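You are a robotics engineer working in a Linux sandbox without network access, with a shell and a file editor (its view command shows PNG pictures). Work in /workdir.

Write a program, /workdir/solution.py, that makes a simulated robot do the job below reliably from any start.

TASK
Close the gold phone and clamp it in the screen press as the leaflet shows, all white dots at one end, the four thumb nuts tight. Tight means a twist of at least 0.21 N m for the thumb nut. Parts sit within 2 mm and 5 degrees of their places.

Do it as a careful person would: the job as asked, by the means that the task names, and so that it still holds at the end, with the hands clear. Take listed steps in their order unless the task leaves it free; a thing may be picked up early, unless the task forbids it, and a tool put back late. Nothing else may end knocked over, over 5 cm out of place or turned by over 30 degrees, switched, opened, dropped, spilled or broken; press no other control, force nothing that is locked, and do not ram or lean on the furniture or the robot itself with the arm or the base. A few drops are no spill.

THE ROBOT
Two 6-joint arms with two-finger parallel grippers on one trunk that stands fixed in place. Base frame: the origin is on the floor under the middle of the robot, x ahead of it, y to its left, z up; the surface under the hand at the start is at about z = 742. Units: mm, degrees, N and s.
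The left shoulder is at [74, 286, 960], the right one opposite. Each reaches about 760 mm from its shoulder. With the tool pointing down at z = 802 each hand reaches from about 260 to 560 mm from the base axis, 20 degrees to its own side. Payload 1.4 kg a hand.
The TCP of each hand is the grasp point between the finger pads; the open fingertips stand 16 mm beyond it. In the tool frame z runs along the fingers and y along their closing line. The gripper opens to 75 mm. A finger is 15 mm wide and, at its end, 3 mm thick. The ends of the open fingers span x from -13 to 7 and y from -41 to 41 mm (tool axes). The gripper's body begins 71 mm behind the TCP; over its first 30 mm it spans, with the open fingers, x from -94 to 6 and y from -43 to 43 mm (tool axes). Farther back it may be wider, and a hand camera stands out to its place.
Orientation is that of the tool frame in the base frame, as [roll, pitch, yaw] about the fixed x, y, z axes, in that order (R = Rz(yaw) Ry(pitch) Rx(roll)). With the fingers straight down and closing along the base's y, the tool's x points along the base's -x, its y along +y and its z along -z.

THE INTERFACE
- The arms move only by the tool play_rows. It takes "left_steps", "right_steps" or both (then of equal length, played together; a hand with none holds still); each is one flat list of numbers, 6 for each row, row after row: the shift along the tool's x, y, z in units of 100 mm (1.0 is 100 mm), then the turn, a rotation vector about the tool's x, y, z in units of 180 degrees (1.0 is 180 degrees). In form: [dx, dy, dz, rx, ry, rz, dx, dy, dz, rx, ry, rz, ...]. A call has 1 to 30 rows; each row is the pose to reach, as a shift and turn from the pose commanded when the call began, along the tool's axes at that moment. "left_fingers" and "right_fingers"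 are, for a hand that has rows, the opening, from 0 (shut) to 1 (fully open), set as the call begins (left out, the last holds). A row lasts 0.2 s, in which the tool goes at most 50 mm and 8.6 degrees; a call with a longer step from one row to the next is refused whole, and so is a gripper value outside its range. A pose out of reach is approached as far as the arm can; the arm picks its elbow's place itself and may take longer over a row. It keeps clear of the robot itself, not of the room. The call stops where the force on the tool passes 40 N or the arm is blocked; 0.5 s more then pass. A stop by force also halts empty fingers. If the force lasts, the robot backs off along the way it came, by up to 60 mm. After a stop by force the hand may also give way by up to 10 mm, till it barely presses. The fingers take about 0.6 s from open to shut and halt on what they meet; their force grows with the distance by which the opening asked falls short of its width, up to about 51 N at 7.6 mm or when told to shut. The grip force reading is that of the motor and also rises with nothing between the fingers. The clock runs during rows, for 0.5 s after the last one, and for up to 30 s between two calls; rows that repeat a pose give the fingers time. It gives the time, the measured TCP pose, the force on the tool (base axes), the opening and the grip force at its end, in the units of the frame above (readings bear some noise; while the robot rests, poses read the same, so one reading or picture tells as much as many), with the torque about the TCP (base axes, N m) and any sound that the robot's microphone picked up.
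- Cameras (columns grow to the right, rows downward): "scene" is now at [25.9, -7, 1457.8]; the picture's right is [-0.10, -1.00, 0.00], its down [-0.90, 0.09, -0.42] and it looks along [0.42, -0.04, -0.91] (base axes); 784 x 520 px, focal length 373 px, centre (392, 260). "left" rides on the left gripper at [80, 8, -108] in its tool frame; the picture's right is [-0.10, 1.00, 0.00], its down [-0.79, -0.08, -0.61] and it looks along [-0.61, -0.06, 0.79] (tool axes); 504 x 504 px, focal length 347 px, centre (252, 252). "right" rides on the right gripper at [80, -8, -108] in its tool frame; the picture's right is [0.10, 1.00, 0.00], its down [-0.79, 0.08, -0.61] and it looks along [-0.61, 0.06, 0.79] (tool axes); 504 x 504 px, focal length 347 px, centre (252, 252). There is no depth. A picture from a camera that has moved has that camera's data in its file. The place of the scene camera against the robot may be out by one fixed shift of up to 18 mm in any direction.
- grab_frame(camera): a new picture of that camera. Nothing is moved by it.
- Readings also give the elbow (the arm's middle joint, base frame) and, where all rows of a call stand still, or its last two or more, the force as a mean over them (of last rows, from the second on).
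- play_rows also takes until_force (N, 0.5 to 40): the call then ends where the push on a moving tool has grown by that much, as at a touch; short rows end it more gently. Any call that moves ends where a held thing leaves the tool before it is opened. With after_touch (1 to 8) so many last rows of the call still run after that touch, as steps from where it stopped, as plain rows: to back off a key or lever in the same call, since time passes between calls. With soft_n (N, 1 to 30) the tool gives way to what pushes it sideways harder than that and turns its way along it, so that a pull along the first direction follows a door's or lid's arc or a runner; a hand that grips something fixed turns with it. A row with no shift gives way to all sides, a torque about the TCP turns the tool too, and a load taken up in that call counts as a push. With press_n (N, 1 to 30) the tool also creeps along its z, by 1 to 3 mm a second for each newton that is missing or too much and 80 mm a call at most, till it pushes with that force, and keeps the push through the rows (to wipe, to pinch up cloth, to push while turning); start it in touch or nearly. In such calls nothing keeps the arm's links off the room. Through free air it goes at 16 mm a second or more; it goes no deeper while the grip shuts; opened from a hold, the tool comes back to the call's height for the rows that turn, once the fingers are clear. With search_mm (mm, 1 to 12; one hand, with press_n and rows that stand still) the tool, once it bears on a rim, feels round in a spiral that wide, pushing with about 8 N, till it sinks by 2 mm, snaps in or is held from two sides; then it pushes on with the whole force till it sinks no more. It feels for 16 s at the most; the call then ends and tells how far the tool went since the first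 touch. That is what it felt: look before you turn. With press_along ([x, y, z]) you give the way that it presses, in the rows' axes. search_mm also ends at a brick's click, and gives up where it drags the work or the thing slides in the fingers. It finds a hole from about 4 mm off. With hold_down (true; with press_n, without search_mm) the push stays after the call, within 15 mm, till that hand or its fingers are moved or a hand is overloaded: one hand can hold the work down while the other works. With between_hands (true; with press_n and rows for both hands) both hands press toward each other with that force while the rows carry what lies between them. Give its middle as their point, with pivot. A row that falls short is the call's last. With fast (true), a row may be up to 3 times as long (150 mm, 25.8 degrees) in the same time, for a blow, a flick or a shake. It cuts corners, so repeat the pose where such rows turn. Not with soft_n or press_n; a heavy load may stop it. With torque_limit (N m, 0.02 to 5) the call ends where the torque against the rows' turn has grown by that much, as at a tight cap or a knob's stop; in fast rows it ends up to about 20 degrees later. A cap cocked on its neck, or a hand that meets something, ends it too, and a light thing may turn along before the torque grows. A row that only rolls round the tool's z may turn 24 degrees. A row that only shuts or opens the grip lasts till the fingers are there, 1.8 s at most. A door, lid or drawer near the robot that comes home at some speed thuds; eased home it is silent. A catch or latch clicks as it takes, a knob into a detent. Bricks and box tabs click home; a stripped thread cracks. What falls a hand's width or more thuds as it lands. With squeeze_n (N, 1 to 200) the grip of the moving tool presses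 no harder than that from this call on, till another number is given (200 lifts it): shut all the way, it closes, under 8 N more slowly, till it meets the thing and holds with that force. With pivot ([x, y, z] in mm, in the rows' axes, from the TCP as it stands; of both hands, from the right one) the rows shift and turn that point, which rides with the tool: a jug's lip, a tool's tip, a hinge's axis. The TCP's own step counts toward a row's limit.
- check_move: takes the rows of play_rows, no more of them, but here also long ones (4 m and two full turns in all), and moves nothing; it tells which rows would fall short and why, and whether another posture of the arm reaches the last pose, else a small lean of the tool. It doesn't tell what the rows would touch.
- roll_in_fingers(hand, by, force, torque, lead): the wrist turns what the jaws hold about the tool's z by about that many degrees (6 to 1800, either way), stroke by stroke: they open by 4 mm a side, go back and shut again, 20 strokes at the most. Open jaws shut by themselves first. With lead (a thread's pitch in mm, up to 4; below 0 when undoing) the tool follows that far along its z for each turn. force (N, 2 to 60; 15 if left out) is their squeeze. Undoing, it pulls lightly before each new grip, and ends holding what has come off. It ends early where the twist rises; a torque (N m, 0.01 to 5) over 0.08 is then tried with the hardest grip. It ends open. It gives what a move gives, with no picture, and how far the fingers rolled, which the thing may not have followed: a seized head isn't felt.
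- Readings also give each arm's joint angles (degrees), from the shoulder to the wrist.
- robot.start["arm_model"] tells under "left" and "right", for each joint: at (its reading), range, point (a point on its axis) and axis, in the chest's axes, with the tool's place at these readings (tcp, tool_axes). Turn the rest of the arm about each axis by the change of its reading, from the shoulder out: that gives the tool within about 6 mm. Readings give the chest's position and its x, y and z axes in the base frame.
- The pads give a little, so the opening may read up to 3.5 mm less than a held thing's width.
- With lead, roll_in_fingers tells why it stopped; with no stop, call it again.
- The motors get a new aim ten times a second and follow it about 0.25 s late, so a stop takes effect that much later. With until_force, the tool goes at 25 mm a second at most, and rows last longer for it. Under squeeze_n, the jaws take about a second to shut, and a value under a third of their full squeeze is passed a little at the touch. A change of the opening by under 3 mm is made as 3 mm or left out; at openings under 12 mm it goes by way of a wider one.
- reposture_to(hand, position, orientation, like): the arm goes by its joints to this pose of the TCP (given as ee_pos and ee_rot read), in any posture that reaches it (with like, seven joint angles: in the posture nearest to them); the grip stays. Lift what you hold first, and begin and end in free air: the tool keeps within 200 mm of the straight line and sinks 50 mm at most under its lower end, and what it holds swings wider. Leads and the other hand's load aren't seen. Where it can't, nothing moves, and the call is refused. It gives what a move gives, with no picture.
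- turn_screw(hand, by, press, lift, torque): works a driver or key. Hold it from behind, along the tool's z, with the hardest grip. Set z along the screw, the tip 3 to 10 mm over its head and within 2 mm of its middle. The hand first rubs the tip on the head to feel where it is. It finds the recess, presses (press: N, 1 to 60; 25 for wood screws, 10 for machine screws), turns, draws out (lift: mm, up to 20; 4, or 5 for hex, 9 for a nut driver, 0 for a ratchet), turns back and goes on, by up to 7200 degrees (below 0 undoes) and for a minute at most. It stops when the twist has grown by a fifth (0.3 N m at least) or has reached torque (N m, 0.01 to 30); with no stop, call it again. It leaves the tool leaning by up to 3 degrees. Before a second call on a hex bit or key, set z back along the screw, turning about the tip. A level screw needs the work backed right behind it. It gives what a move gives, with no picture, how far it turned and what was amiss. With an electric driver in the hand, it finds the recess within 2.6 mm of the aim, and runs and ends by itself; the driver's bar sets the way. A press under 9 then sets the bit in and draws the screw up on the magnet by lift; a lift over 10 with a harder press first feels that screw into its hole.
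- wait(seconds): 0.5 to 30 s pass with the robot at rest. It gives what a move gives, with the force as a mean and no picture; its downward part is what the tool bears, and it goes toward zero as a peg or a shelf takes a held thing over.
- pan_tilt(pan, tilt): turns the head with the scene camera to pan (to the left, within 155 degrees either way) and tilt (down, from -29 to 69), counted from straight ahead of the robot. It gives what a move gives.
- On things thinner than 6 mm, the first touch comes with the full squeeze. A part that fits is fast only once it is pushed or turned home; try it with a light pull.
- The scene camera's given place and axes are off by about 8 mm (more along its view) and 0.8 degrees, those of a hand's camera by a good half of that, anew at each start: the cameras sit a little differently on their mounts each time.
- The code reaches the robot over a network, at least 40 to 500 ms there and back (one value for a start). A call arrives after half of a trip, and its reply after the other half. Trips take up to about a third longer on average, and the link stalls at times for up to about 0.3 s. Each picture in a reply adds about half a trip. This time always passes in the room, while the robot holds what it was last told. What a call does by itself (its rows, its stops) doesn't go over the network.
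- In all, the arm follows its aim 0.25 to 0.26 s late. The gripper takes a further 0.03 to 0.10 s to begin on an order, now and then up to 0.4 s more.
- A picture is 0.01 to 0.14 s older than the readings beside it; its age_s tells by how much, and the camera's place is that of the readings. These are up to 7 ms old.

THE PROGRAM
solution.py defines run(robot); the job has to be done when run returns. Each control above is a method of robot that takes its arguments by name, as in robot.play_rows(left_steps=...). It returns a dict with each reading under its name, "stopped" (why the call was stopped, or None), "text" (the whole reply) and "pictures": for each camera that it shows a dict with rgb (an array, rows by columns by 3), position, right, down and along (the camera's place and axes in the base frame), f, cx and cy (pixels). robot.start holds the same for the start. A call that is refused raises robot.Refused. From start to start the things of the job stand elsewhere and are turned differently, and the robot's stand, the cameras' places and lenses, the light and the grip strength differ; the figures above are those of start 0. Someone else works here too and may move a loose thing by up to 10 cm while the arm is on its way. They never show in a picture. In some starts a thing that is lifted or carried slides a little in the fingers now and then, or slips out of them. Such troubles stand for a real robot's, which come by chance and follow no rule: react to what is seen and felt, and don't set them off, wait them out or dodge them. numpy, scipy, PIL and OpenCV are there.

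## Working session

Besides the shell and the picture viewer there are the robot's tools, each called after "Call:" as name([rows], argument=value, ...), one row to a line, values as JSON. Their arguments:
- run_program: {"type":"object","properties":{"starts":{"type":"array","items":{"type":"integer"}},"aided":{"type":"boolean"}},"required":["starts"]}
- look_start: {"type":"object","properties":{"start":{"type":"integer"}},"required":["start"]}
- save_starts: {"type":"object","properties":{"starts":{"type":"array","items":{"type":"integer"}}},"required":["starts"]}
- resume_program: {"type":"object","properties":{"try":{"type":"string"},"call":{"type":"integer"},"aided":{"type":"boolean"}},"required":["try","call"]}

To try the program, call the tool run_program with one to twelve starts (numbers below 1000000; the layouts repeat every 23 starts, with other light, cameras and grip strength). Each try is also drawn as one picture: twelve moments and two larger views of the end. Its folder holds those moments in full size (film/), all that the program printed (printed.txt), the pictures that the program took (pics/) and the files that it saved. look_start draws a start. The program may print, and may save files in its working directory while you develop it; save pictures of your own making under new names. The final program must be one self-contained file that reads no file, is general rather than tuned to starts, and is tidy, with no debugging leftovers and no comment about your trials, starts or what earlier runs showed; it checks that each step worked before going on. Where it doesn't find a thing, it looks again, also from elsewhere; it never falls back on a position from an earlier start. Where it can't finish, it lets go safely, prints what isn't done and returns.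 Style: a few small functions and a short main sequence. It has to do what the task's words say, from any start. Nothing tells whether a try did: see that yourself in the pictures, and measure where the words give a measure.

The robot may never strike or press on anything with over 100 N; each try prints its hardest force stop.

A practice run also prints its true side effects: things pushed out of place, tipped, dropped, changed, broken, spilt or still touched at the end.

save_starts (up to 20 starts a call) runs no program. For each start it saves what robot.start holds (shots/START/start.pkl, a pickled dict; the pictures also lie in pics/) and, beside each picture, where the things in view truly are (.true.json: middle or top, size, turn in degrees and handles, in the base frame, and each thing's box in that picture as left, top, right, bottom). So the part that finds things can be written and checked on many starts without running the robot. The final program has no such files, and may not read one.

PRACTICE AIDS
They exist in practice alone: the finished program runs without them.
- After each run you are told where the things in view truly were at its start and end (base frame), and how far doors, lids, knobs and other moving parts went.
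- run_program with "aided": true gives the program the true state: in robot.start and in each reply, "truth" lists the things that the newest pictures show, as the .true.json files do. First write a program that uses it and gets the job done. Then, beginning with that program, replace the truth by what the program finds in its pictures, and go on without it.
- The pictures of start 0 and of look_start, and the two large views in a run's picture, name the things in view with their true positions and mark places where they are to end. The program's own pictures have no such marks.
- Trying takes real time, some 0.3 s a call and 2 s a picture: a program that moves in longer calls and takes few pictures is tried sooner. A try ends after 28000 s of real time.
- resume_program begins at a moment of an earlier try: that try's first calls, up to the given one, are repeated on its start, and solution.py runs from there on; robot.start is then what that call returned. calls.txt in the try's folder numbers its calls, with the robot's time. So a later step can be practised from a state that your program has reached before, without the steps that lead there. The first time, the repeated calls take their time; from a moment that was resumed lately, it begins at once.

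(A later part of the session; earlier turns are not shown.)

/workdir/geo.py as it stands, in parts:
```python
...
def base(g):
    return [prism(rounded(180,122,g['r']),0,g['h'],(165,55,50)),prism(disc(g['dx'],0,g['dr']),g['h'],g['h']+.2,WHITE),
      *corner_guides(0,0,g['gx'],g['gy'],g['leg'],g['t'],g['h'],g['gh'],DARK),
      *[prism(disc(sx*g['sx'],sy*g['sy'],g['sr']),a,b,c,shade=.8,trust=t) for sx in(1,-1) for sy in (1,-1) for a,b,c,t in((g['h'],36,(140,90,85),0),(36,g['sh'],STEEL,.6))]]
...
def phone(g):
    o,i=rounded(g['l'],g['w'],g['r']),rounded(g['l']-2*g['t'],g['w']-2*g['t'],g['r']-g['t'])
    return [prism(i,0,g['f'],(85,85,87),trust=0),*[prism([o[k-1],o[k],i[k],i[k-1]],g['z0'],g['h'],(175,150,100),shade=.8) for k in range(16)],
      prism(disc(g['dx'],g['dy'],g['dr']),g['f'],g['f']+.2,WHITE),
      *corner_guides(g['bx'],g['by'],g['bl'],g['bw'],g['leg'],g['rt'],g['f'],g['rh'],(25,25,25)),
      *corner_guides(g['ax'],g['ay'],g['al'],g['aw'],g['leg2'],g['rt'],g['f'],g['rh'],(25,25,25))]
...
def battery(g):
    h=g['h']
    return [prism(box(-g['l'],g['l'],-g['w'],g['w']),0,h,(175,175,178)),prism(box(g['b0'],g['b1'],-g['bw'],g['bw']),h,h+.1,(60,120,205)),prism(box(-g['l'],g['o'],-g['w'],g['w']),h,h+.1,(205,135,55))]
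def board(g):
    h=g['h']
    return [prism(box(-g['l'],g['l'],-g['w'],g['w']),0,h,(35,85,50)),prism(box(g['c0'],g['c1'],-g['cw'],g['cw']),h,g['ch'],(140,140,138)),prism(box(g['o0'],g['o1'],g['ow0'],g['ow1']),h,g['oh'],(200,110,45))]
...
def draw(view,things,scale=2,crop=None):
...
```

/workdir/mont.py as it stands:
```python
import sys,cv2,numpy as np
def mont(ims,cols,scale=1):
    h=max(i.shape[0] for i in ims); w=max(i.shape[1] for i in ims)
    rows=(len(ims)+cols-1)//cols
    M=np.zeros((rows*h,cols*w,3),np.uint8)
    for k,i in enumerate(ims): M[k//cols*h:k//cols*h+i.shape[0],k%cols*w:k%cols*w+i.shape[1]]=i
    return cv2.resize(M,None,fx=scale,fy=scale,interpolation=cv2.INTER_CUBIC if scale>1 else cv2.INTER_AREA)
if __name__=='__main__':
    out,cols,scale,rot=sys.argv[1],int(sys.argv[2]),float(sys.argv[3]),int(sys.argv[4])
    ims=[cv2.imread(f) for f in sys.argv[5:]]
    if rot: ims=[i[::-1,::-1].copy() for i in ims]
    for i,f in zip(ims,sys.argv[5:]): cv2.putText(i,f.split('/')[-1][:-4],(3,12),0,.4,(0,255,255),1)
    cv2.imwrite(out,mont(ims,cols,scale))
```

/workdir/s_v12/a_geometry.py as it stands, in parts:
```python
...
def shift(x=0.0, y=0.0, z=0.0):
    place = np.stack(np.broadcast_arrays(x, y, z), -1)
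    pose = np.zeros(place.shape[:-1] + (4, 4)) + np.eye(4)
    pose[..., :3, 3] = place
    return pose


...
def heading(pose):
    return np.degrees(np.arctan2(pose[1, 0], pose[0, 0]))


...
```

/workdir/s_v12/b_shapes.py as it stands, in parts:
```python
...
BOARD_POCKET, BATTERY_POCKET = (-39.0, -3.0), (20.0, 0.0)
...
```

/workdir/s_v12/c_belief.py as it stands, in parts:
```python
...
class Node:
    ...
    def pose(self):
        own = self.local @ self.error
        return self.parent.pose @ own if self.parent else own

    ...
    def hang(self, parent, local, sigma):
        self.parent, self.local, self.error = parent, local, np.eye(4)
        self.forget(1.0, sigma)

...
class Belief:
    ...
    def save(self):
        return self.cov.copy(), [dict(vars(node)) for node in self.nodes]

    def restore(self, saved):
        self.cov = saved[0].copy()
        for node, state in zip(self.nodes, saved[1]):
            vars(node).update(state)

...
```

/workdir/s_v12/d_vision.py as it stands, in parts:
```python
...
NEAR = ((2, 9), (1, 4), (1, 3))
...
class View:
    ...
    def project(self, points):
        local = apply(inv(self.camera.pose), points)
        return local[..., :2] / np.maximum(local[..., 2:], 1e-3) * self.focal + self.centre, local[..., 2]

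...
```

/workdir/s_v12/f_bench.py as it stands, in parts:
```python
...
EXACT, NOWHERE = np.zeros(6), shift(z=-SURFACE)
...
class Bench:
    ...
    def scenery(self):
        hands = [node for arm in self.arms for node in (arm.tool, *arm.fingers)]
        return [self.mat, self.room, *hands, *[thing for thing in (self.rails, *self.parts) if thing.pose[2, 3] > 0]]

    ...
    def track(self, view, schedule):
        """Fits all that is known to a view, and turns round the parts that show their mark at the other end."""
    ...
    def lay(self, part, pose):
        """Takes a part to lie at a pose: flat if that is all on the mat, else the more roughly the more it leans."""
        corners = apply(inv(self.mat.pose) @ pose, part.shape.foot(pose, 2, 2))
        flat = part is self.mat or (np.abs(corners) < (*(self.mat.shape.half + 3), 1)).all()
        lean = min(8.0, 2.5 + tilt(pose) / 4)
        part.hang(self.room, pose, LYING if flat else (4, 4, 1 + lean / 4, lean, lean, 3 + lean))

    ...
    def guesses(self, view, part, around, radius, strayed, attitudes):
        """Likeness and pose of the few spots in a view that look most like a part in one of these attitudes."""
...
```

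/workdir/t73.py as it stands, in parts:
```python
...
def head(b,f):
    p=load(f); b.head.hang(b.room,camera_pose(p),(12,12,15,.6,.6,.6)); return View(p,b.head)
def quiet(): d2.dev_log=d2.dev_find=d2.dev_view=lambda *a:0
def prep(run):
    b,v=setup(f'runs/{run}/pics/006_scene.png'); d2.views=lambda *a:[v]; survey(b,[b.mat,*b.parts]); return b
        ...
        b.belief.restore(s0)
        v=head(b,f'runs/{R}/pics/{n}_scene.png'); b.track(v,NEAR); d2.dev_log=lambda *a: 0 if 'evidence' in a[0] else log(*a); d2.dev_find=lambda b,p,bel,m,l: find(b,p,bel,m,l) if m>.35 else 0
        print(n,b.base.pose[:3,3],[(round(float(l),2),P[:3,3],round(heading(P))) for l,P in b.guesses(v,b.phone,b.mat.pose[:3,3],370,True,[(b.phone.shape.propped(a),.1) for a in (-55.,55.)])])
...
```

```bash
cd /workdir && python3 build.py && cp final_v5.py solution.py && cat t63.py | head -40; cat build.py; sed -n 1,311p s/d_vision.py
```

```text
from rp import *
import d2
def setup(f):
    b=Bench(R0); p=json.load(open(f[:-4]+'.json')); p['rgb']=cv2.imread(f)[...,::-1]
    for a in b.arms: a.tool.hang(a.tool.parent,inv(a.tool.parent.pose)@a.frames(np.array(PARKED[a.side],float))[-1],EXACT)
    b.head.hang(b.room,camera_pose(p),(12,12,15,.6,.6,.6)); return b,View(p,b.head)
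if __name__=='__main__':
    ims=[]
    for f in sorted(glob.glob(f'runs/{sys.argv[1]}/pics/*scene.png'))[1:4]:
        b,v=setup(f); b.find(v,b.mat,(450,100,SURFACE),300)
        G=b.guesses(v,b.mat,(450,100,SURFACE),300,False)
        b.belief.restore(b.try_pose(v,b.mat,G[0][1],False)[1])
        ims.append(draw(v,b.scenery(),[b.mat],2,(150,600,80,460)))
    cv2.imwrite('pics/m.png',mont(ims,2))
"""build.py [final | extra files...]"""
import sys,glob
src=''.join(open(f).read() for f in sorted(glob.glob('/workdir/s/[a-z]_*.py')))
if sys.argv[1:]==['final']:
    src=''.join(l for l in src.splitlines(True) if '#DEV' not in l)
else:
    src='import os\nos.environ["OPENBLAS_NUM_THREADS"]="1"\n'+src+'\ncv2.setNumThreads(1)\n'
    src+=open('/workdir/devhead.py').read()+''.join('\n'+open(f).read() for f in sys.argv[1:])
open('/workdir/solution.py','w').write(src); compile(src,'solution.py','exec')


# ---------------------------------------------------------------- matching shapes to a picture

CHANNELS = np.float32([[0.3, 0.5, 0.2], [1.0, -1.0, 0.0], [0.5, 0.5, -1.0]])
WIDE = ((4, 16), (2, 6), (1, 4), (1, 3))
NEAR = ((2, 9), (1, 4), (1, 3))
FINE = ((1, 6), (1, 3))
SHINY = ("plate", "screen", "nut")
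GOOD_MATCH, SURE_MATCH, WELL_SEEN = 0.45, 0.65, 15


def cast(things, camera, slopes):
    """Colour, depth and index of the thing that each ray from a camera meets first."""
    rays = np.c_[slopes.reshape(-1, 2), np.ones(slopes.size // 2)]
    u, v = rays[:, 0].copy(), rays[:, 1].copy()
    colour, depth, owner = np.full(rays.shape, 150.0), np.full(len(rays), np.inf), np.full(len(rays), -1)
    for index, thing in enumerate(things):
        pose = thing.pose
        eye, back, up = inv(pose) @ camera, inv(camera) @ pose, (0, 0, 1) if thing.kind == "robot" else pose[Z, :3]
        for solid in thing.shape.solids:
            corners = apply(back, solid.corners)
            at = corners[:, :2] / np.maximum(corners[:, 2:], 1e-3)
            low, high = (at.min(0), at.max(0)) if corners[:, 2].min() > 1 else ((-9, -9), (9, 9))
            near = np.flatnonzero((u >= low[0]) & (u <= high[0]) & (v >= low[1]) & (v <= high[1]))
            if not len(near) or corners[:, 2].max() < 1:
                continue
            slope = rays[near] @ (solid.planes[:, :3] @ eye[:3, :3]).T + 1e-12
            reach = -(solid.planes @ eye[:, 3]) / slope
            entry = np.where(slope < 0, reach, -np.inf)
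            first = entry.max(1)
            hit = (first < np.where(slope > 0, reach, np.inf).min(1)) & (first > 0) & (first < depth[near])
            near = near[hit]
            colour[near], depth[near], owner[near] = solid.colours(up)[entry[hit].argmax(1)], first[hit], index
    shape = slopes.shape[:-1]
    return (colour @ CHANNELS.T).reshape(*shape, 3), depth.reshape(shape), owner.reshape(shape)


def tops(things, points):
    """The height of these things, seen from far above, at each point."""
    sky = shift(*points.reshape(-1, 3).mean(0)[:2], 1e5) @ turn(X, 180.0)
    rays = apply(inv(sky), points)
    return np.maximum(1e5 - cast(things, sky, rays[..., :2] / rays[..., 2:])[1], SURFACE - 2)


def resting(shape, pose, supports):
    """The pose in which a shape comes to lie on what is under it."""
    foot = shape.grid(27, 9, 0) * (*(1 - 2.5 / shape.half), 0)
    heights = tops(supports, apply(levelled(pose, SURFACE), foot))
    along, across, height = linprog((0, 0, 1), -(foot + (0, 0, 1)), -heights, bounds=(None, None)).x
    return levelled(pose, height) @ turn(Y, -np.degrees(np.arctan(along))) @ turn(X, np.degrees(np.arctan(across)))


class View:
    """A picture, in brightness and two colour differences, where its red is clipped, and the node of its camera."""

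    def __init__(self, picture, camera):
        rgb = picture["rgb"].astype(np.float32)
        self.camera, self.focal = camera, picture["f"]
        self.centre, self.size = np.array([picture["cx"], picture["cy"]]) - 0.5, np.array(rgb.shape[1::-1])
        self.rgb = rgb  #DEV
        some = rgb[::6, ::6].reshape(-1, 3) + 1
        tint = some / some.mean(1, keepdims=True)
        grey = np.median(tint[np.ptp(tint, axis=1) <= max(0.35, np.ptp(tint, axis=1).min())], 0)
        image = rgb / grey @ CHANNELS.T
        red, _, blue = cv2.split(cv2.blur(rgb, (5, 5)))
        self.glare = (red > 240) & (blue < 190)
        self.levels = {step: cv2.GaussianBlur(image, (0, 0), blur) for step, blur in ((1, 0.6), (2, 1.6), (4, 3.4))}

    def project(self, points):
        local = apply(inv(self.camera.pose), points)
        return local[..., :2] / np.maximum(local[..., 2:], 1e-3) * self.focal + self.centre, local[..., 2]

    def inside(self, pixels, border=0):
        return ((pixels > border) & (pixels < self.size - 1 - border)).all(-1)

    def sample(self, pixels, step=1):
        u, v = np.moveaxis(np.clip(pixels, -1e4, 1e4).astype(np.float32), -1, 0)
        return cv2.remap(self.levels[step], u, v, cv2.INTER_LINEAR, borderMode=cv2.BORDER_REPLICATE)

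    def cast(self, things, pixels):
        return cast(things, self.camera.pose, (pixels - self.centre) / self.focal)

    def facing(self, part):
        """1 where a part is seen from straight above, 0 where it is seen edge on."""
        eye = apply(inv(part.pose), self.camera.pose[:3, 3])
        return eye[Z] / norm(eye)

    def shows_face(self, things, part):
        """Whether most of a part's upper face is in sight, and not edge on."""
        pixels = self.project(apply(part.pose, part.shape.grid(7, 5, part.shape.face) * (0.8, 0.8, 1)))[0]
        own = [index for index, thing in enumerate(things) if thing is part or thing.rests_on(part)]
        in_sight = self.inside(pixels) & np.isin(self.cast(things, pixels)[2], own)
        return abs(self.facing(part)) > 0.35 and in_sight.mean() > 0.5

    def odds(self, pixels, one, other):
        """How many times better one set of colours fits these pixels than another."""
        seen, one, other = (colours / (norm(colours) + 1e-9) for colours in (self.sample(pixels[None])[0], one, other))
        return (norm(seen - other) / (norm(seen - one) + 1e-9)) ** 2

    def evidence(self, things, part):
        """The odds that a part is there, by the colours in and round its outline."""
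        pixels = self.project(apply(part.pose, part.shape.grid(14, 10, part.shape.face) * (1.3, 1.3, 1)))[0]
        present, _, owner = self.cast(things, pixels)
        absent = self.cast([thing for thing in things if thing is not part and not thing.rests_on(part)], pixels)[0]
        known = self.inside(pixels) & np.isin(owner, np.flatnonzero([thing.kind != "robot" for thing in things]))
        return self.odds(pixels[known], present[known], absent[known]) if known.any() else 0.0

    def vote(self, things, part):
        """Above 0 if a part's mark shows at the end where it should, below 0 if not; the more the larger it is seen."""
        mark = part.shape.solids[1].corners
        size, span = np.ptp(mark, axis=0), np.linspace(-1, 1, 8)
        patch = mark.mean(0) + combinations(span, span, (0,)).T * (size / 2 + 0.3 * size[X])
        points = np.vstack([patch, patch * (-1, -1, 1)])
        pixels = self.project(apply(part.pose, points))[0]
        twin = SimpleNamespace(pose=part.pose @ turn(Z, 180.0), shape=part.shape, kind=part.kind)
        believed, _, owner = self.cast(things, pixels)
        turned, _, twin_owner = self.cast([twin if thing is part else thing for thing in things], pixels)
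        known = self.inside(pixels) & (owner == things.index(part)) & (owner == twin_owner)
        if (norm(believed - turned, axis=1)[known] > 20).sum() < 10:
            return 0.0
        sights = apply(inv(part.pose), self.camera.pose[:3, 3]) - points[known]
        clarity = np.interp(np.mean(self.focal * size[X] * sights[:, Z] / (sights ** 2).sum(1)), (2, 6), (0, 1))
        return clarity * np.log(np.clip(self.odds(pixels[known], believed[known], turned[known]), 0.22, 4.5))


class Edges:
    """The edge points that a view should show, and how well the picture matches at offsets across each."""

    def __init__(self, view, things, wanted, step, reach):
        self.step, self.offsets = step, np.arange(-2 * reach, 2 * reach + 1) * step / 2
        self.gather(view, wanted)
        self.keep(view.inside(self.pixels, 3 * step) & (self.depth > 20))
        self.keep(view.cast(things, self.pixels)[1] > self.depth - 0.3)
        self.expect(view, things, wanted)
        if len(self.owner):
            self.compare(view, reach)

    def keep(self, mask):
        for name in ("owner", "shiny", "weight", "pixels", "depth", "normal", "jacobian"):
            setattr(self, name, getattr(self, name)[mask])

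    def gather(self, view, wanted):
        columns = [self.outline(view, thing) for thing in wanted]
        self.owner = np.repeat(np.arange(len(wanted)), [len(column[0]) for column in columns])
        self.shiny = np.array([thing.kind in SHINY for thing in wanted])[self.owner]
        *plain, blocks = zip(*columns)
        self.pixels, self.depth, self.normal, self.weight = map(np.concatenate, plain)
        self.jacobian = block_diag(*blocks)

    def outline(self, view, thing):
        """Pixel, depth, normal, weight and shift per twist for a thing's silhouette and sharp edges."""
        pose, rows = inv(view.camera.pose) @ thing.pose, thing.shape.samples
        sight = inv(pose)[:3, 3] - rows[:, :3]
        one, other = (sight * rows[:, 6:9]).sum(1) > 0, (sight * rows[:, 9:12]).sum(1) > 0
        rows = rows[(one != other) | (one & ((rows[:, 6:9] * rows[:, 9:12]).sum(1) < 0.5))][::self.step]
        local, direction = apply(pose, rows[:, :3]), rows[:, 3:6] @ pose[:3, :3].T
        depth = np.maximum(local[:, 2:], 1)
        flat = local[:, :2] / depth
        along = direction[:, :2] - flat * direction[:, 2:]
        length = norm(along, axis=1) + 1e-9
        normal = along[:, ::-1] * (1, -1) / length[:, None]
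        pull = np.c_[normal, -(flat * normal).sum(1)] * view.focal / depth @ pose[:3, :3]
        weight = rows[:, 12] * np.minimum(1, length * np.minimum(1, view.focal / depth[:, 0]))
        jacobian = np.c_[pull, np.radians(np.cross(rows[:, :3], pull))]
        return flat * view.focal + view.centre, depth[:, 0], normal, weight, jacobian

    def expect(self, view, things, wanted):
        across = np.arange(-9.5, 10) * self.step / 2
        colour, _, owner = view.cast(things, self.pixels[:, None] + across[:, None] * self.normal[:, None])
        slope = np.diff(colour, axis=1)
        contrast = norm(slope[:, 9], axis=1)
        masks = [index for index, thing in enumerate(things) if thing.kind == "robot" and thing not in wanted]
        good = (contrast > 12) & ~np.isin(owner, masks).any(1)
        self.weight = self.weight * np.minimum(1, contrast / 70) ** 2
        self.keep(good)
        self.pattern = gaussian_filter1d(slope[good], 2.2, axis=1, mode="constant")[:, 3:-3]

    def compare(self, view, reach):
        """Correlates with the pattern; also with brightness reversed if shiny, by it alone in glare, by hue alone."""
        across = np.arange(-2 * reach - 6.5, 2 * reach + 7) * self.step / 2
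        line = self.pixels[:, None] + across[:, None] * self.normal[:, None]
        along = (self.normal[:, ::-1] * (1, -1))[:, None] * self.step
        slope = np.diff(sum(view.sample(line + k * along, self.step) for k in (-1.3, 0, 1.3)) / 3, axis=1)
        window = np.exp(-0.5 * (np.arange(-6, 7) / 4.0) ** 2)
        slide = np.lib.stride_tricks.sliding_window_view
        cross = np.einsum("nsck,nkc->nsc", slide(slope, 13, axis=1), self.pattern * window[:, None])
        own, seen = (window @ self.pattern ** 2)[:, None], slide(slope ** 2, 13, axis=1) @ window

        def correlation(weights):
            size = np.abs(weights)
            return cross @ weights / np.sqrt((own @ size + 4) * ((seen + 0.06 * own) @ size + 4))

        glare = view.glare[tuple(self.pixels.round().astype(int).T[::-1])]
        self.score = np.max([correlation((1, 1, 1)), 0.8 * correlation((-1, 1, 1)) * self.shiny[:, None],
                             0.9 * correlation((1, 0, 0)) * glare[:, None],
                             0.9 * correlation((0, 1, 1)) * (own @ (0, 1, 1) > 250)], 0)

    def rough(self, prior):
        """The offsets, within a few sigma of the prior, that lay the most edges on good matches."""
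        rng = np.random.default_rng(0)
        pick = rng.permutation(len(self.owner))[:350]
        modes, sizes, _ = np.linalg.svd(self.jacobian @ np.linalg.cholesky(prior), full_matrices=False)
        modes = (modes * sizes)[:, :10]
        count = modes.shape[1]
        mean, spread = np.zeros(count), np.eye(count)
        for width in (9, 7, 5, 5, 3, 1):
            table = np.pad(maximum_filter1d(np.clip(self.score[pick], 0, 1) ** 3, width, axis=1), ((0, 0), (1, 1)))
            tries = np.vstack([mean, rng.multivariate_normal(mean, spread, 1200)])
            cell = np.clip((tries @ modes[pick].T - self.offsets[0]) * 2 / self.step + 1.5, 0, table.shape[1] - 1)
            gain = table[np.arange(len(pick)), cell.astype(int)] @ self.weight[pick] / self.weight[pick].sum()
            best = tries[np.argsort(0.003 * (tries ** 2).sum(1) - gain)[:50]]
            mean, spread = best[:4].mean(0), np.cov(best.T) + 1e-5 * np.eye(count)
        return modes @ best[0]

    def nearest(self, expected, width):
        """Offset and quality of the best match near the expected offset of each edge."""
        score, rows = self.score, np.arange(len(self.score))
        peak = (score[:, 1:-1] >= score[:, :-2]) & (score[:, 1:-1] > score[:, 2:])
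        distance = (self.offsets[1:-1] - expected[:, None]) / width
        k = (np.clip(score[:, 1:-1], 0, 1) ** 2 * peak / (1 + distance ** 2)).argmax(1) + 1
        a, b, c = score[rows, k - 1], score[rows, k], score[rows, k + 1]
        fraction = np.clip(0.5 * (a - c) / np.minimum(a - 2 * b + c, -1e-9), -0.5, 0.5)
        return self.offsets[k] + fraction * self.step / 2, np.clip((b - 0.4) / 0.35, 0, 1) * peak[rows, k - 1]

    def fit(self, prior, moved, expected, weight):
        """Robust least squares. Gives the gain, the pull on the prior and how well each edge matches."""
        for width in np.array([2.0, 1.4, 1.0, 0.7, 0.7]) * self.step:
            offset, quality = self.nearest(expected, 1.5 * width)
            trust = weight * quality / (1 + ((offset - expected) / width) ** 2) ** 2 / self.step ** 2
            information = self.jacobian.T @ (self.jacobian * trust[:, None])
            damping = inv(np.eye(len(prior)) + information @ prior)
            pull = damping @ (self.jacobian.T @ (trust * offset) + information @ moved)
            expected = self.jacobian @ (prior @ pull - moved)
        return damping @ information, pull, quality * (np.abs(offset - expected) < 1.3 * self.step)


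def align(view, things, wanted, schedule):
    """Updates the belief so that the edges of `wanted` fit the picture, and notes how well each one does."""
    belief = view.camera.belief
    total, counted, learnt = np.zeros(len(belief.cov)), np.ones(len(wanted)), 0.0
    jitter = np.diag(np.tile(np.square([0.15, 0.15, 0.3, 0.3, 0.3, 0.15]), len(wanted)))
    for thing in wanted:
        thing.seen = thing.match = 0.0
    for step, reach in schedule:
        edges = Edges(view, things, wanted, step, reach)
        if len(edges.owner) < 10:
            continue
        relative = np.vstack([thing.jacobian(thing.pose) - view.camera.jacobian(thing.pose) for thing in wanted])
        lever = belief.cov @ relative.T
        prior = relative @ lever + jitter
        expected = edges.rough(prior) if (step, reach) == schedule[0] else np.zeros(len(edges.owner))
        gain, pull, good = edges.fit(prior, relative @ total, expected, edges.weight * counted[edges.owner])
        belief.nudge(lever @ pull - total)
        total, learnt = lever @ pull, lever @ gain @ lever.T
        for index, thing in enumerate(wanted):
            weight = edges.weight * (edges.owner == index)
            thing.seen, thing.match = weight.sum(), weight @ good / (weight.sum() + 1e-9)
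            counted[index] = step > 1 or (thing.match > 0.3 and thing.seen > 5)
    belief.cov = belief.cov - learnt
    belief.cov = (belief.cov + belief.cov.T) / 2


# ---------------------------------------------------------------- finding shapes in a picture

def features(image):
    """Colour slopes and hue, scaled so that faint and strong ones count almost alike."""
    image = cv2.GaussianBlur(np.float32(image), (0, 0), 0.9)
    slopes = np.dstack([cv2.Sobel(image, -1, 1, 0), cv2.Sobel(image, -1, 0, 1)])
    hue = image[..., 1:] / (image[..., :1] + 20)
    return (slopes / np.sqrt((slopes ** 2).sum(2, keepdims=True) + 40 ** 2),
            hue / np.sqrt((hue ** 2).sum(2, keepdims=True) + 0.25 ** 2))


def ground_pixels(view, middle, cells, cell):
    span = np.arange(-cells, cells + 1) * cell
    return view.project(middle + np.dstack([*np.meshgrid(span, span), np.zeros((len(span), len(span)))]))[0]


def likely_poses(view, thing, attitude, ground, others, radius, count=12):
    """Likeness and pose where the picture, seen from above, looks most like a thing, within `radius` of it."""
    start, shape, first = thing.pose[:3, 3], thing.shape, heading(thing.pose) - SYMMETRY.get(thing.kind, 0) / 2
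    cell = max(1.0, norm(shape.half) / 45, radius / 220)
    middle, small, large = start + (0, 0, shape.face), int(norm(shape.half) / cell) + 5, int(radius / cell)
    pixels, patch = ground_pixels(view, middle, large + small, cell), ground_pixels(view, middle, small, cell)
    free = view.inside(pixels, 2) & (view.cast(others, pixels)[2] < 0)
    free = cv2.erode(np.float32(free), np.ones((3, 3)))[..., None]
    slopes, hue = features(view.sample(pixels))
    size = [fft.next_fast_len(len(pixels), True)] * 2
    spectrum = fft.rfft2(np.dstack([slopes, hue, (hue ** 2).sum(2), np.ones_like(free)]) * free, size, (0, 1))
    peaks = []
    for angle in first + np.arange(0, SYMMETRY.get(thing.kind, 360), 4 if small > 30 else 8):
        thing.local = inv(thing.parent.pose) @ shift(*start) @ turn(Z, angle) @ attitude
        if 30 < tilt(attitude) < 150 and view.facing(thing) < 0.5:
            continue
        colour, _, owner = view.cast([thing, *ground], patch)
        slopes, hue = features(colour)
        body = np.float32(owner == 0)
        slopes *= cv2.dilate(body, np.ones((5, 5)))[..., None]
        body = 0.3 * body[..., None] / (body.sum() + 1)
        kernel = np.dstack([slopes / ((slopes ** 2).sum() + 1), 2 * hue * body, -body, -(hue ** 2 * body).sum(2)])
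        product = (spectrum * fft.rfft2(kernel, size, (0, 1)).conj()).sum(2)
        score = np.float32(fft.irfft2(product, size)[:2 * large + 1, :2 * large + 1])
        y, x = np.nonzero(score == cv2.dilate(score, np.ones((9, 9))))
        peaks += [(score[y[k], x[k]], x[k] - large, y[k] - large, angle) for k in np.argsort(-score[y, x])[:count]]
    found = []
    for likeness, x, y, angle in sorted(peaks, reverse=True):
        pose = shift(cell * x, cell * y) @ shift(*start) @ turn(Z, angle) @ attitude
        if len(found) < count and all(norm(to_twist(inv(other) @ pose)) > 15 for _, other in found):
            found.append((likeness, pose))
    return found
```

```bash
cd /workdir && cat rp.py | head -30; ls -la d2.py; python3 - <<'EOF'
import cv2,glob
from mont import mont
ims=[]
for n in ('238_left','242_left','253_scene','256_scene','264_left','266_left','268_left','271_right','273_right'):
    g=glob.glob(f'runs/062_start170/pics/{n.split("_")[0]}_*.png')[0]
    im=cv2.imread(g)
    if 'scene' in g: im=cv2.resize(im[200:368,330:498],(504,504),interpolation=cv2.INTER_CUBIC)
    cv2.putText(im,g.split('/')[-1],(4,16),0,.6,(0,255,255),2); ims.append(im)
cv2.imwrite('pics/m.png',mont(ims,3))
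EOF
```

```text
"""replay helper: bench as logged at a picture"""
from d2 import *
class R0:
    start=pickle.load(open('/workdir/shots/0/start.pkl','rb'))
_G={}
def replay(run,pic):
    if run not in _G: _G.clear(); _G[run]=static(run),{c[3]:c[2].get('truth') for c in calls(run)}
    g,TR=_G[run]; v,p=g.raw[pic]; b=Bench(R0); N=b.belief.nodes
    for kind,pose,m,s,idx,par in sorted(v['things'],key=lambda t:t[0]!='phone' and t[0]!='base' and t[0]!='palm'):
        if par is None: continue
        P=b.room if kind=='palm' else N[par]; N[idx].hang(P,inv(P.pose)@pose,EXACT); N[idx].match,N[idx].seen=m,s
    rgb=p['rgb'] if p['rgb'].ndim==3 else cv2.imdecode(p['rgb'],1)
    cam=b.head if rgb.shape[1]>600 else min(b.arms,key=lambda a:norm(a.tool.pose[:3,3]-v['camera'][:3,3])).camera
    cam.hang(cam.parent,inv(cam.parent.pose)@v['camera'],EXACT)
    return b,View({**p,'rgb':rgb},cam),TR[v['call']]
def from_mark(run,mk):
    b=Bench(R0); s=pickle.load(open(rundir(run)+'/mark_%d.pkl'%mk,'rb')); N=b.belief.nodes; b.belief.cov=s['cov'].copy()
    for n,(p,l,e) in zip(N,s['nodes']): n.parent,n.local,n.error=(None if p is None else N[p]),l,e
    for a,d in zip(b.arms,s['arms']): a.__dict__.update(d)
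    return b
-rw-r--r-- 1 agent agent 4573 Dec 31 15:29 d2.pyTraceback (most recent call last):
  File "<stdin>", line 5, in <module>
IndexError: list index out of range
```

View /workdir/pics/m.png

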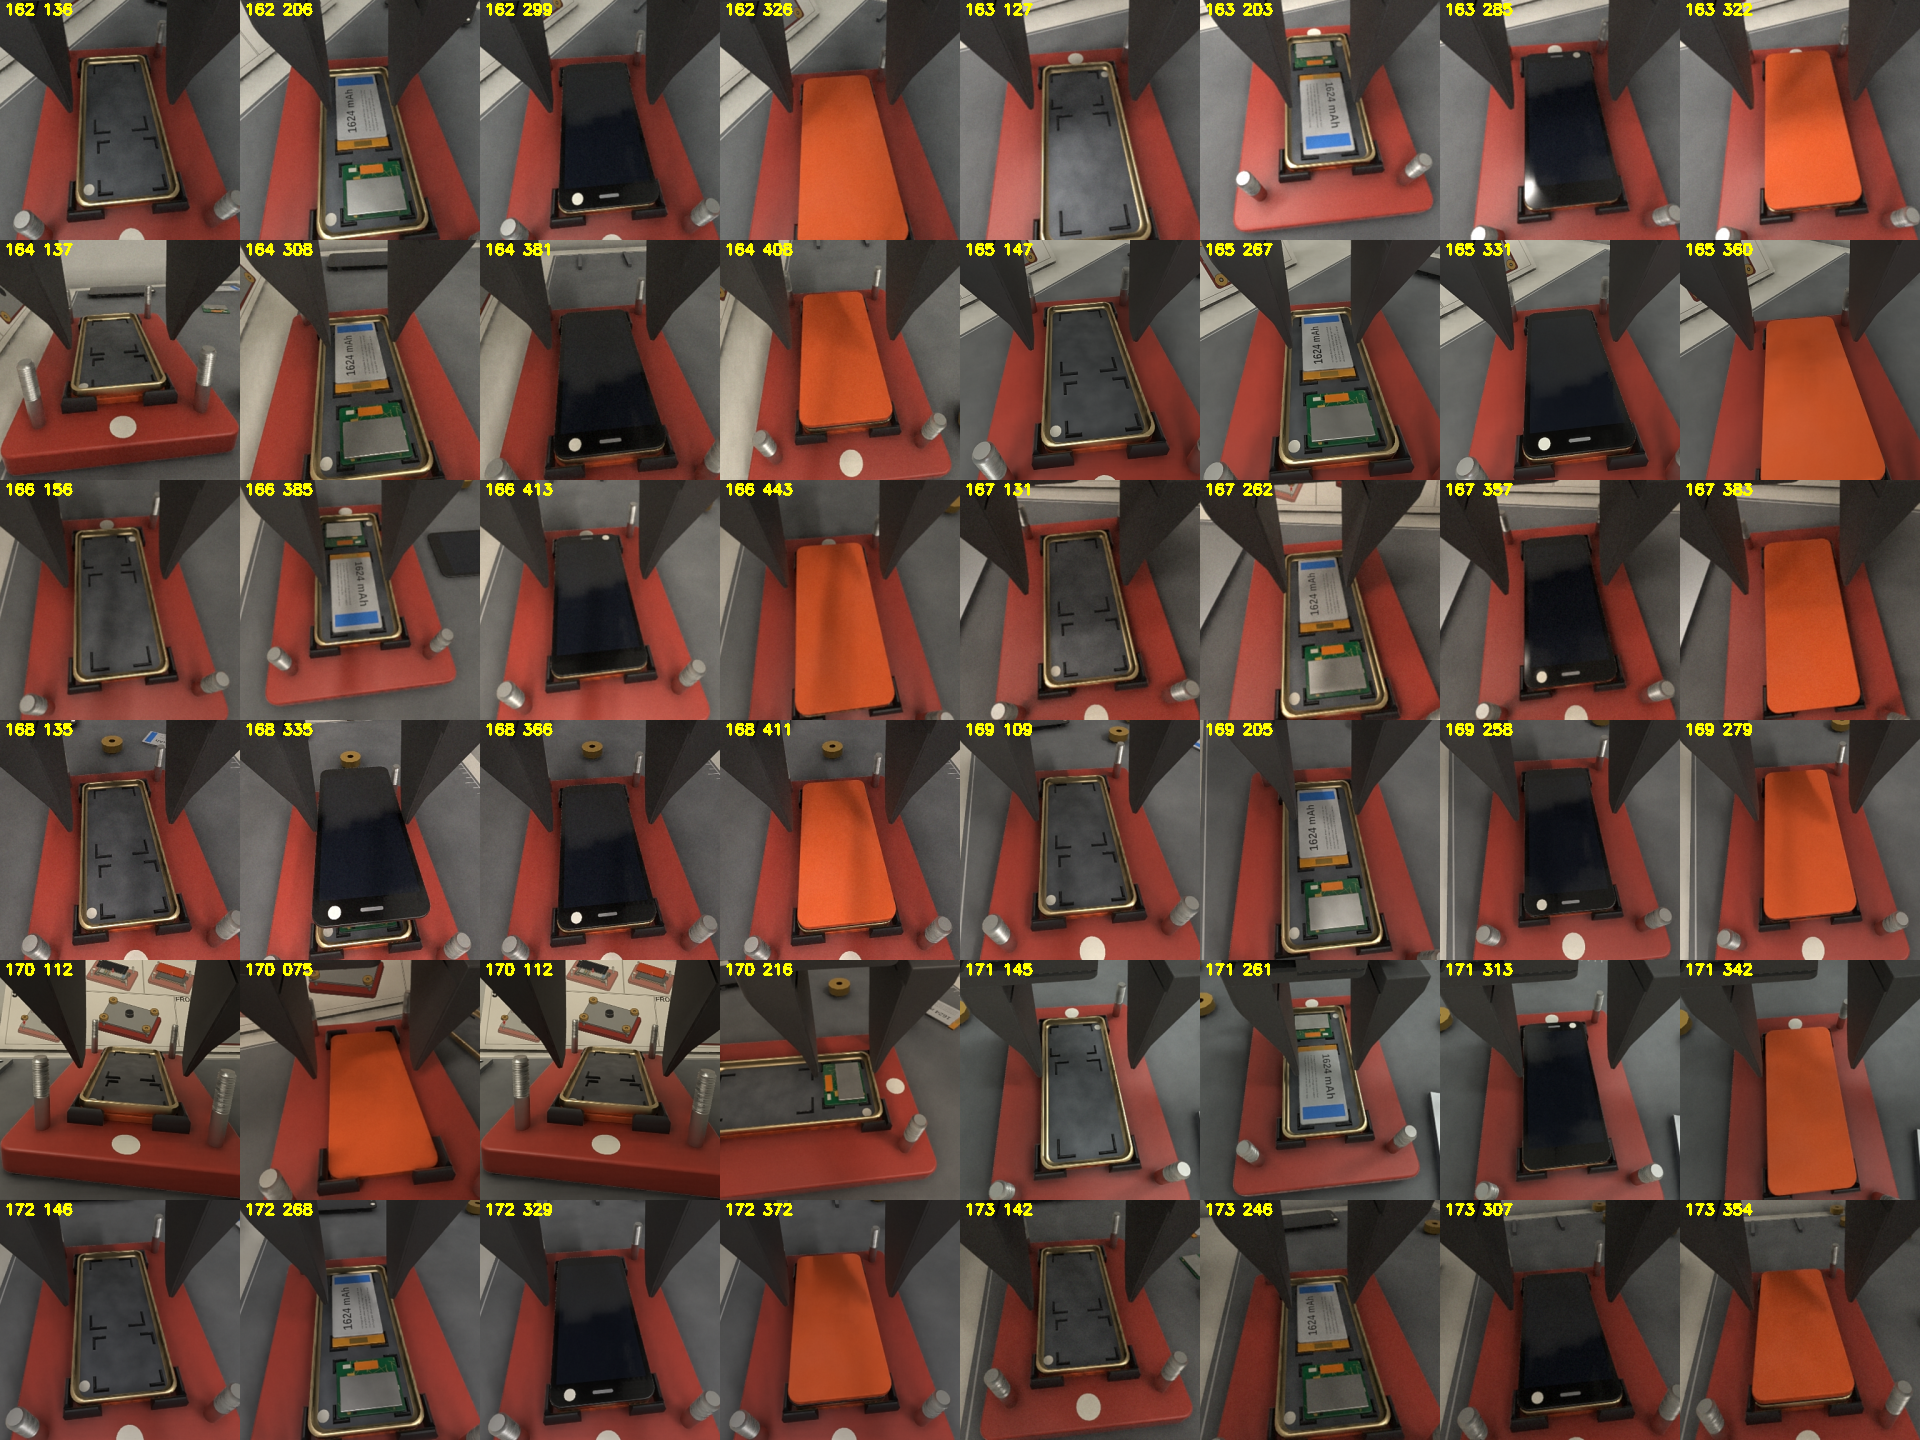

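```bash
cd /workdir && ls runs/062_start170/pics/*.png | sed 's/.*\///' | sort -n | awk -F_ '$1>205 && $1<300' | tr '\n' ' '; head -12 d2.py; python3 - <<'EOF'
import cv2,glob,os
from mont import mont
ims=[]
F=sorted(glob.glob('runs/062_start170/pics/*.png'),key=lambda f:int(os.path.basename(f).split('_')[0]))
F=[f for f in F if 228<=int(os.path.basename(f).split('_')[0])<=285][:16]
for g in F:
    im=cv2.imread(g)
    if 'scene' in g: im=cv2.resize(im[190:370,320:500],(504,504),interpolation=cv2.INTER_CUBIC)
    im=cv2.resize(im,(378,378),interpolation=cv2.INTER_AREA)
    cv2.putText(im,g.split('/')[-1],(4,16),0,.6,(0,255,255),2); ims.append(im)
cv2.imwrite('pics/m2.png',mont(ims,4))
EOF
```

```text
212_left.png 216_left.png 219_left.png 221_left.png 225_left.png 229_left.png 231_left.png 239_left.png 243_left.png 247_right.png 249_right.png 258_right.png 261_right.png 265_right.png 271_left.png 273_left.png 278_left.png 290_scene.png 293_scene.png 296_scene.png 298_left.png import json,pickle,glob,time,sys,os
from mont import mont
for _f in sorted(glob.glob('/workdir/s/[a-y]_*.py')): exec(compile(open(_f).read(),_f,'exec'))
np.set_printoptions(precision=2,suppress=True,linewidth=200)
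def campose(p):
    U,_,V=np.linalg.svd(np.stack([p['right'],p['down'],p['along']],1)); return from_axes(U@V,p['position'])
def draw(view,things,wanted=None,scale=2,crop=None):
    im=cv2.resize(view.rgb[:,:,::-1].astype(np.uint8),None,fx=scale,fy=scale,interpolation=cv2.INTER_CUBIC)
    E=Edges(view,things,wanted or [t for t in things if len(t.shape.samples)],1,3)
    if len(E.owner):
      off,q=E.nearest(np.zeros(len(E.owner)),1)
      for p,o,qq in zip((E.pixels+.5)*scale,off,q):
```

View /workdir/pics/m2.png

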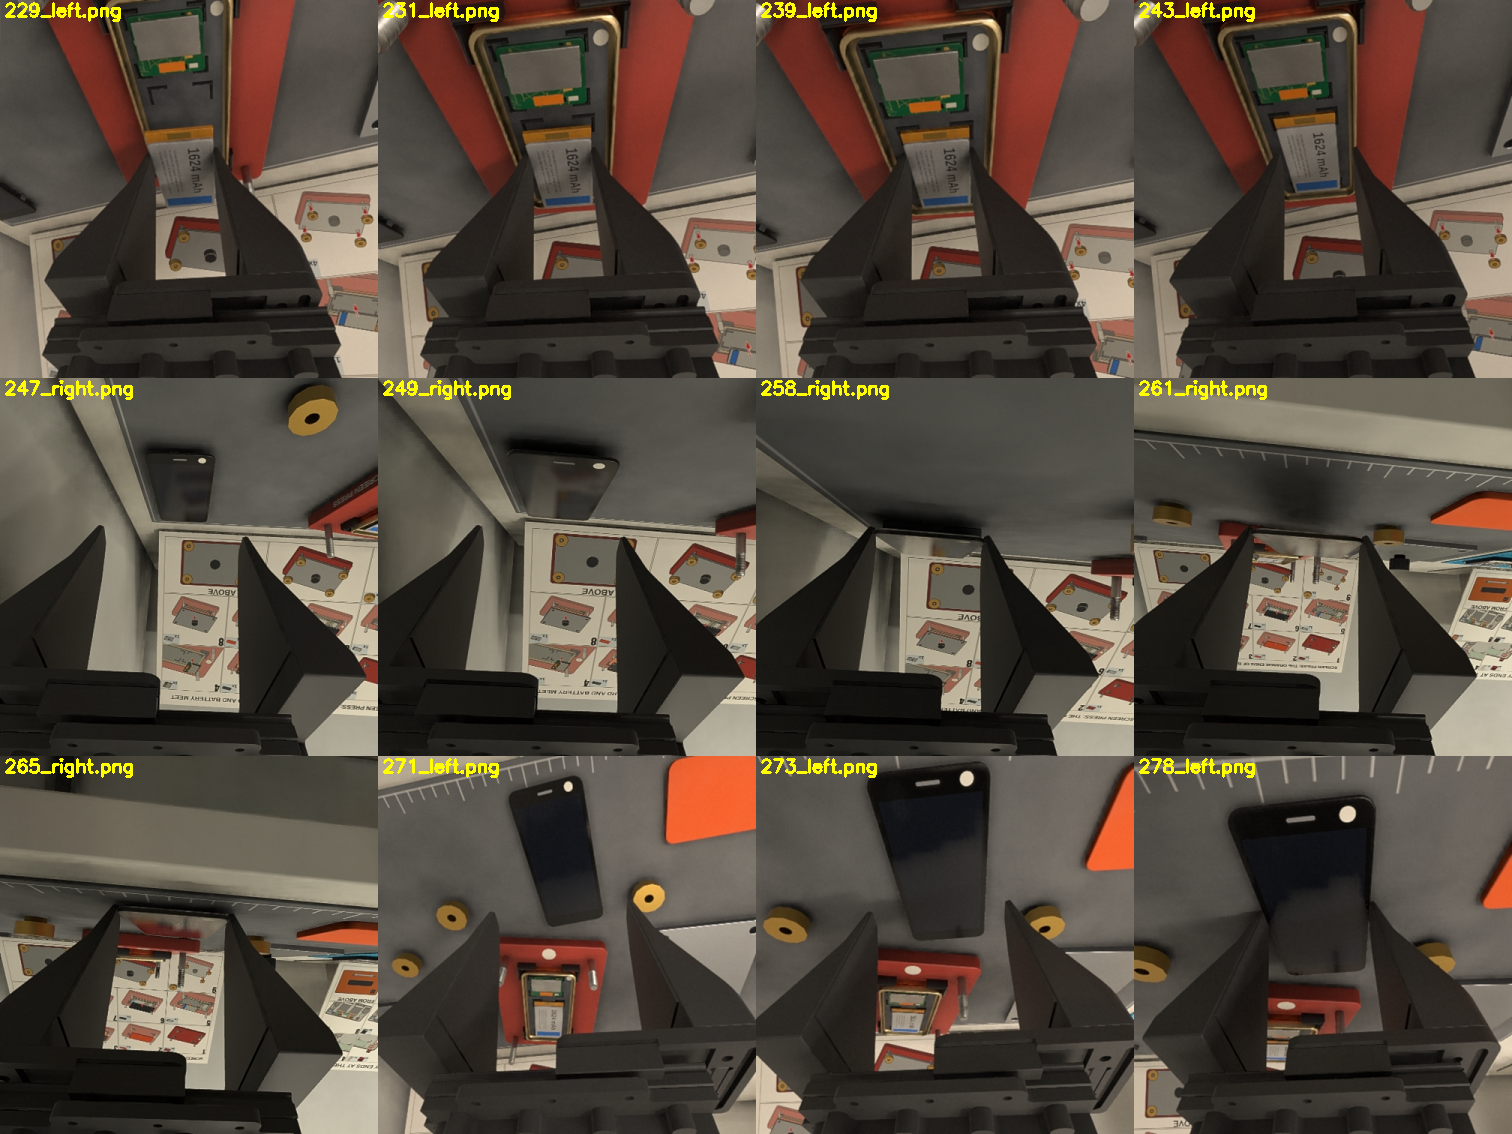

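```bash
cd /workdir && cat > t76.py <<'EOF'
from t73 import *
log,find=d2.dev_log,d2.dev_find; quiet()
R='062_start170'; b=prep(R); base, plate, pad, second_pad, screen, phone, battery, *nuts, board = b.parts
P=min((pad,second_pad),key=lambda p:norm(p.pose[:2,3]-(375,14)))
P.hang(base,shift(z=16.5),EXACT); phone.hang(base,shift(z=21.7),EXACT); board.hang(phone,shift(*BOARD_POCKET,1.3),EXACT); battery.hang(phone,shift(*BATTERY_POCKET,1.3),EXACT)
b.lay(screen,base.pose@shift(-110,0,40)); ims=[]
s0=b.belief.save()
for n in (290,293,296):
    b.belief.restore(s0)
    v=head(b,f'runs/{R}/pics/{n}_scene.png'); b.track(v,NEAR); d2.dev_log=lambda *a: log(*a) if 'evidence' not in a[0] or a[1]>.5 else 0; d2.dev_find=lambda b,p,bel,m,l: find(b,p,bel,m,l) if m>.35 else 0
    print(n,b.base.pose[:3,3],base.match,[(round(float(l),2),P[:3,3],round(heading(P))) for l,P in b.guesses(v,screen,b.mat.pose[:3,3],370,True,[(np.eye(4),.0)])])
    t=time.time(); b.find(v,screen,b.mat.pose[:3,3],370,True); quiet(); print('t',time.time()-t)
    c=v.project(b.base.pose[:3,3])[0]
    ims.append(draw(v,b.scenery(),[screen],4,(c[0]-70,c[0]+70,c[1]-50,c[1]+90)))
cv2.imwrite('pics/m.png',mont(ims,3))
EOF
python3 t76.py 2>&1 | cut -c1-260
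```

```text
290 [516.01 113.3  742.  ] 0.9394369297132059 [(0.5, array([715.71,  21.95, 742.01]), -42), (0.5, array([717.39,  21.95, 742.01]), 134), (0.48, array([712.35, -28.5 , 742.01]), 46)]
    evidence 0.52 0.13 False
    evidence 0.51 0.18 False
    evidence 0.50 0.13 False
    evidence 0.52 0.15 False
    evidence 0.53 0.18 False
not found screen [429.62  64.82 782.58] 29.69 1.98 0.85 1.00 42
t 12.116970300674438
293 [516.05 113.31 742.  ] 0.9505172280412776 [(0.5, array([717.42,  21.94, 742.01]), -43), (0.49, array([717.42,  21.94, 742.01]), 137), (0.48, array([712.38, -28.52, 742.01]), 45)]
    evidence 0.51 0.14 False
    evidence 0.52 0.16 False
    evidence 0.63 0.20 False
not found screen [428.77  65.1  782.49] 29.16 1.77 0.79 1.00 42
t 12.10452389717102
296 [516.46 113.58 742.  ] 0.9397475638952103 [(0.49, array([716.22,  22.29, 742.01]), -46), (0.49, array([712.85, -28.17, 742.01]), 46), (0.49, array([716.22,  22.29, 742.01]), 134)]
not found screen [424.2   60.88 782.11] 30.45 0.71 0.50 1.00 42
t 12.524005889892578
```

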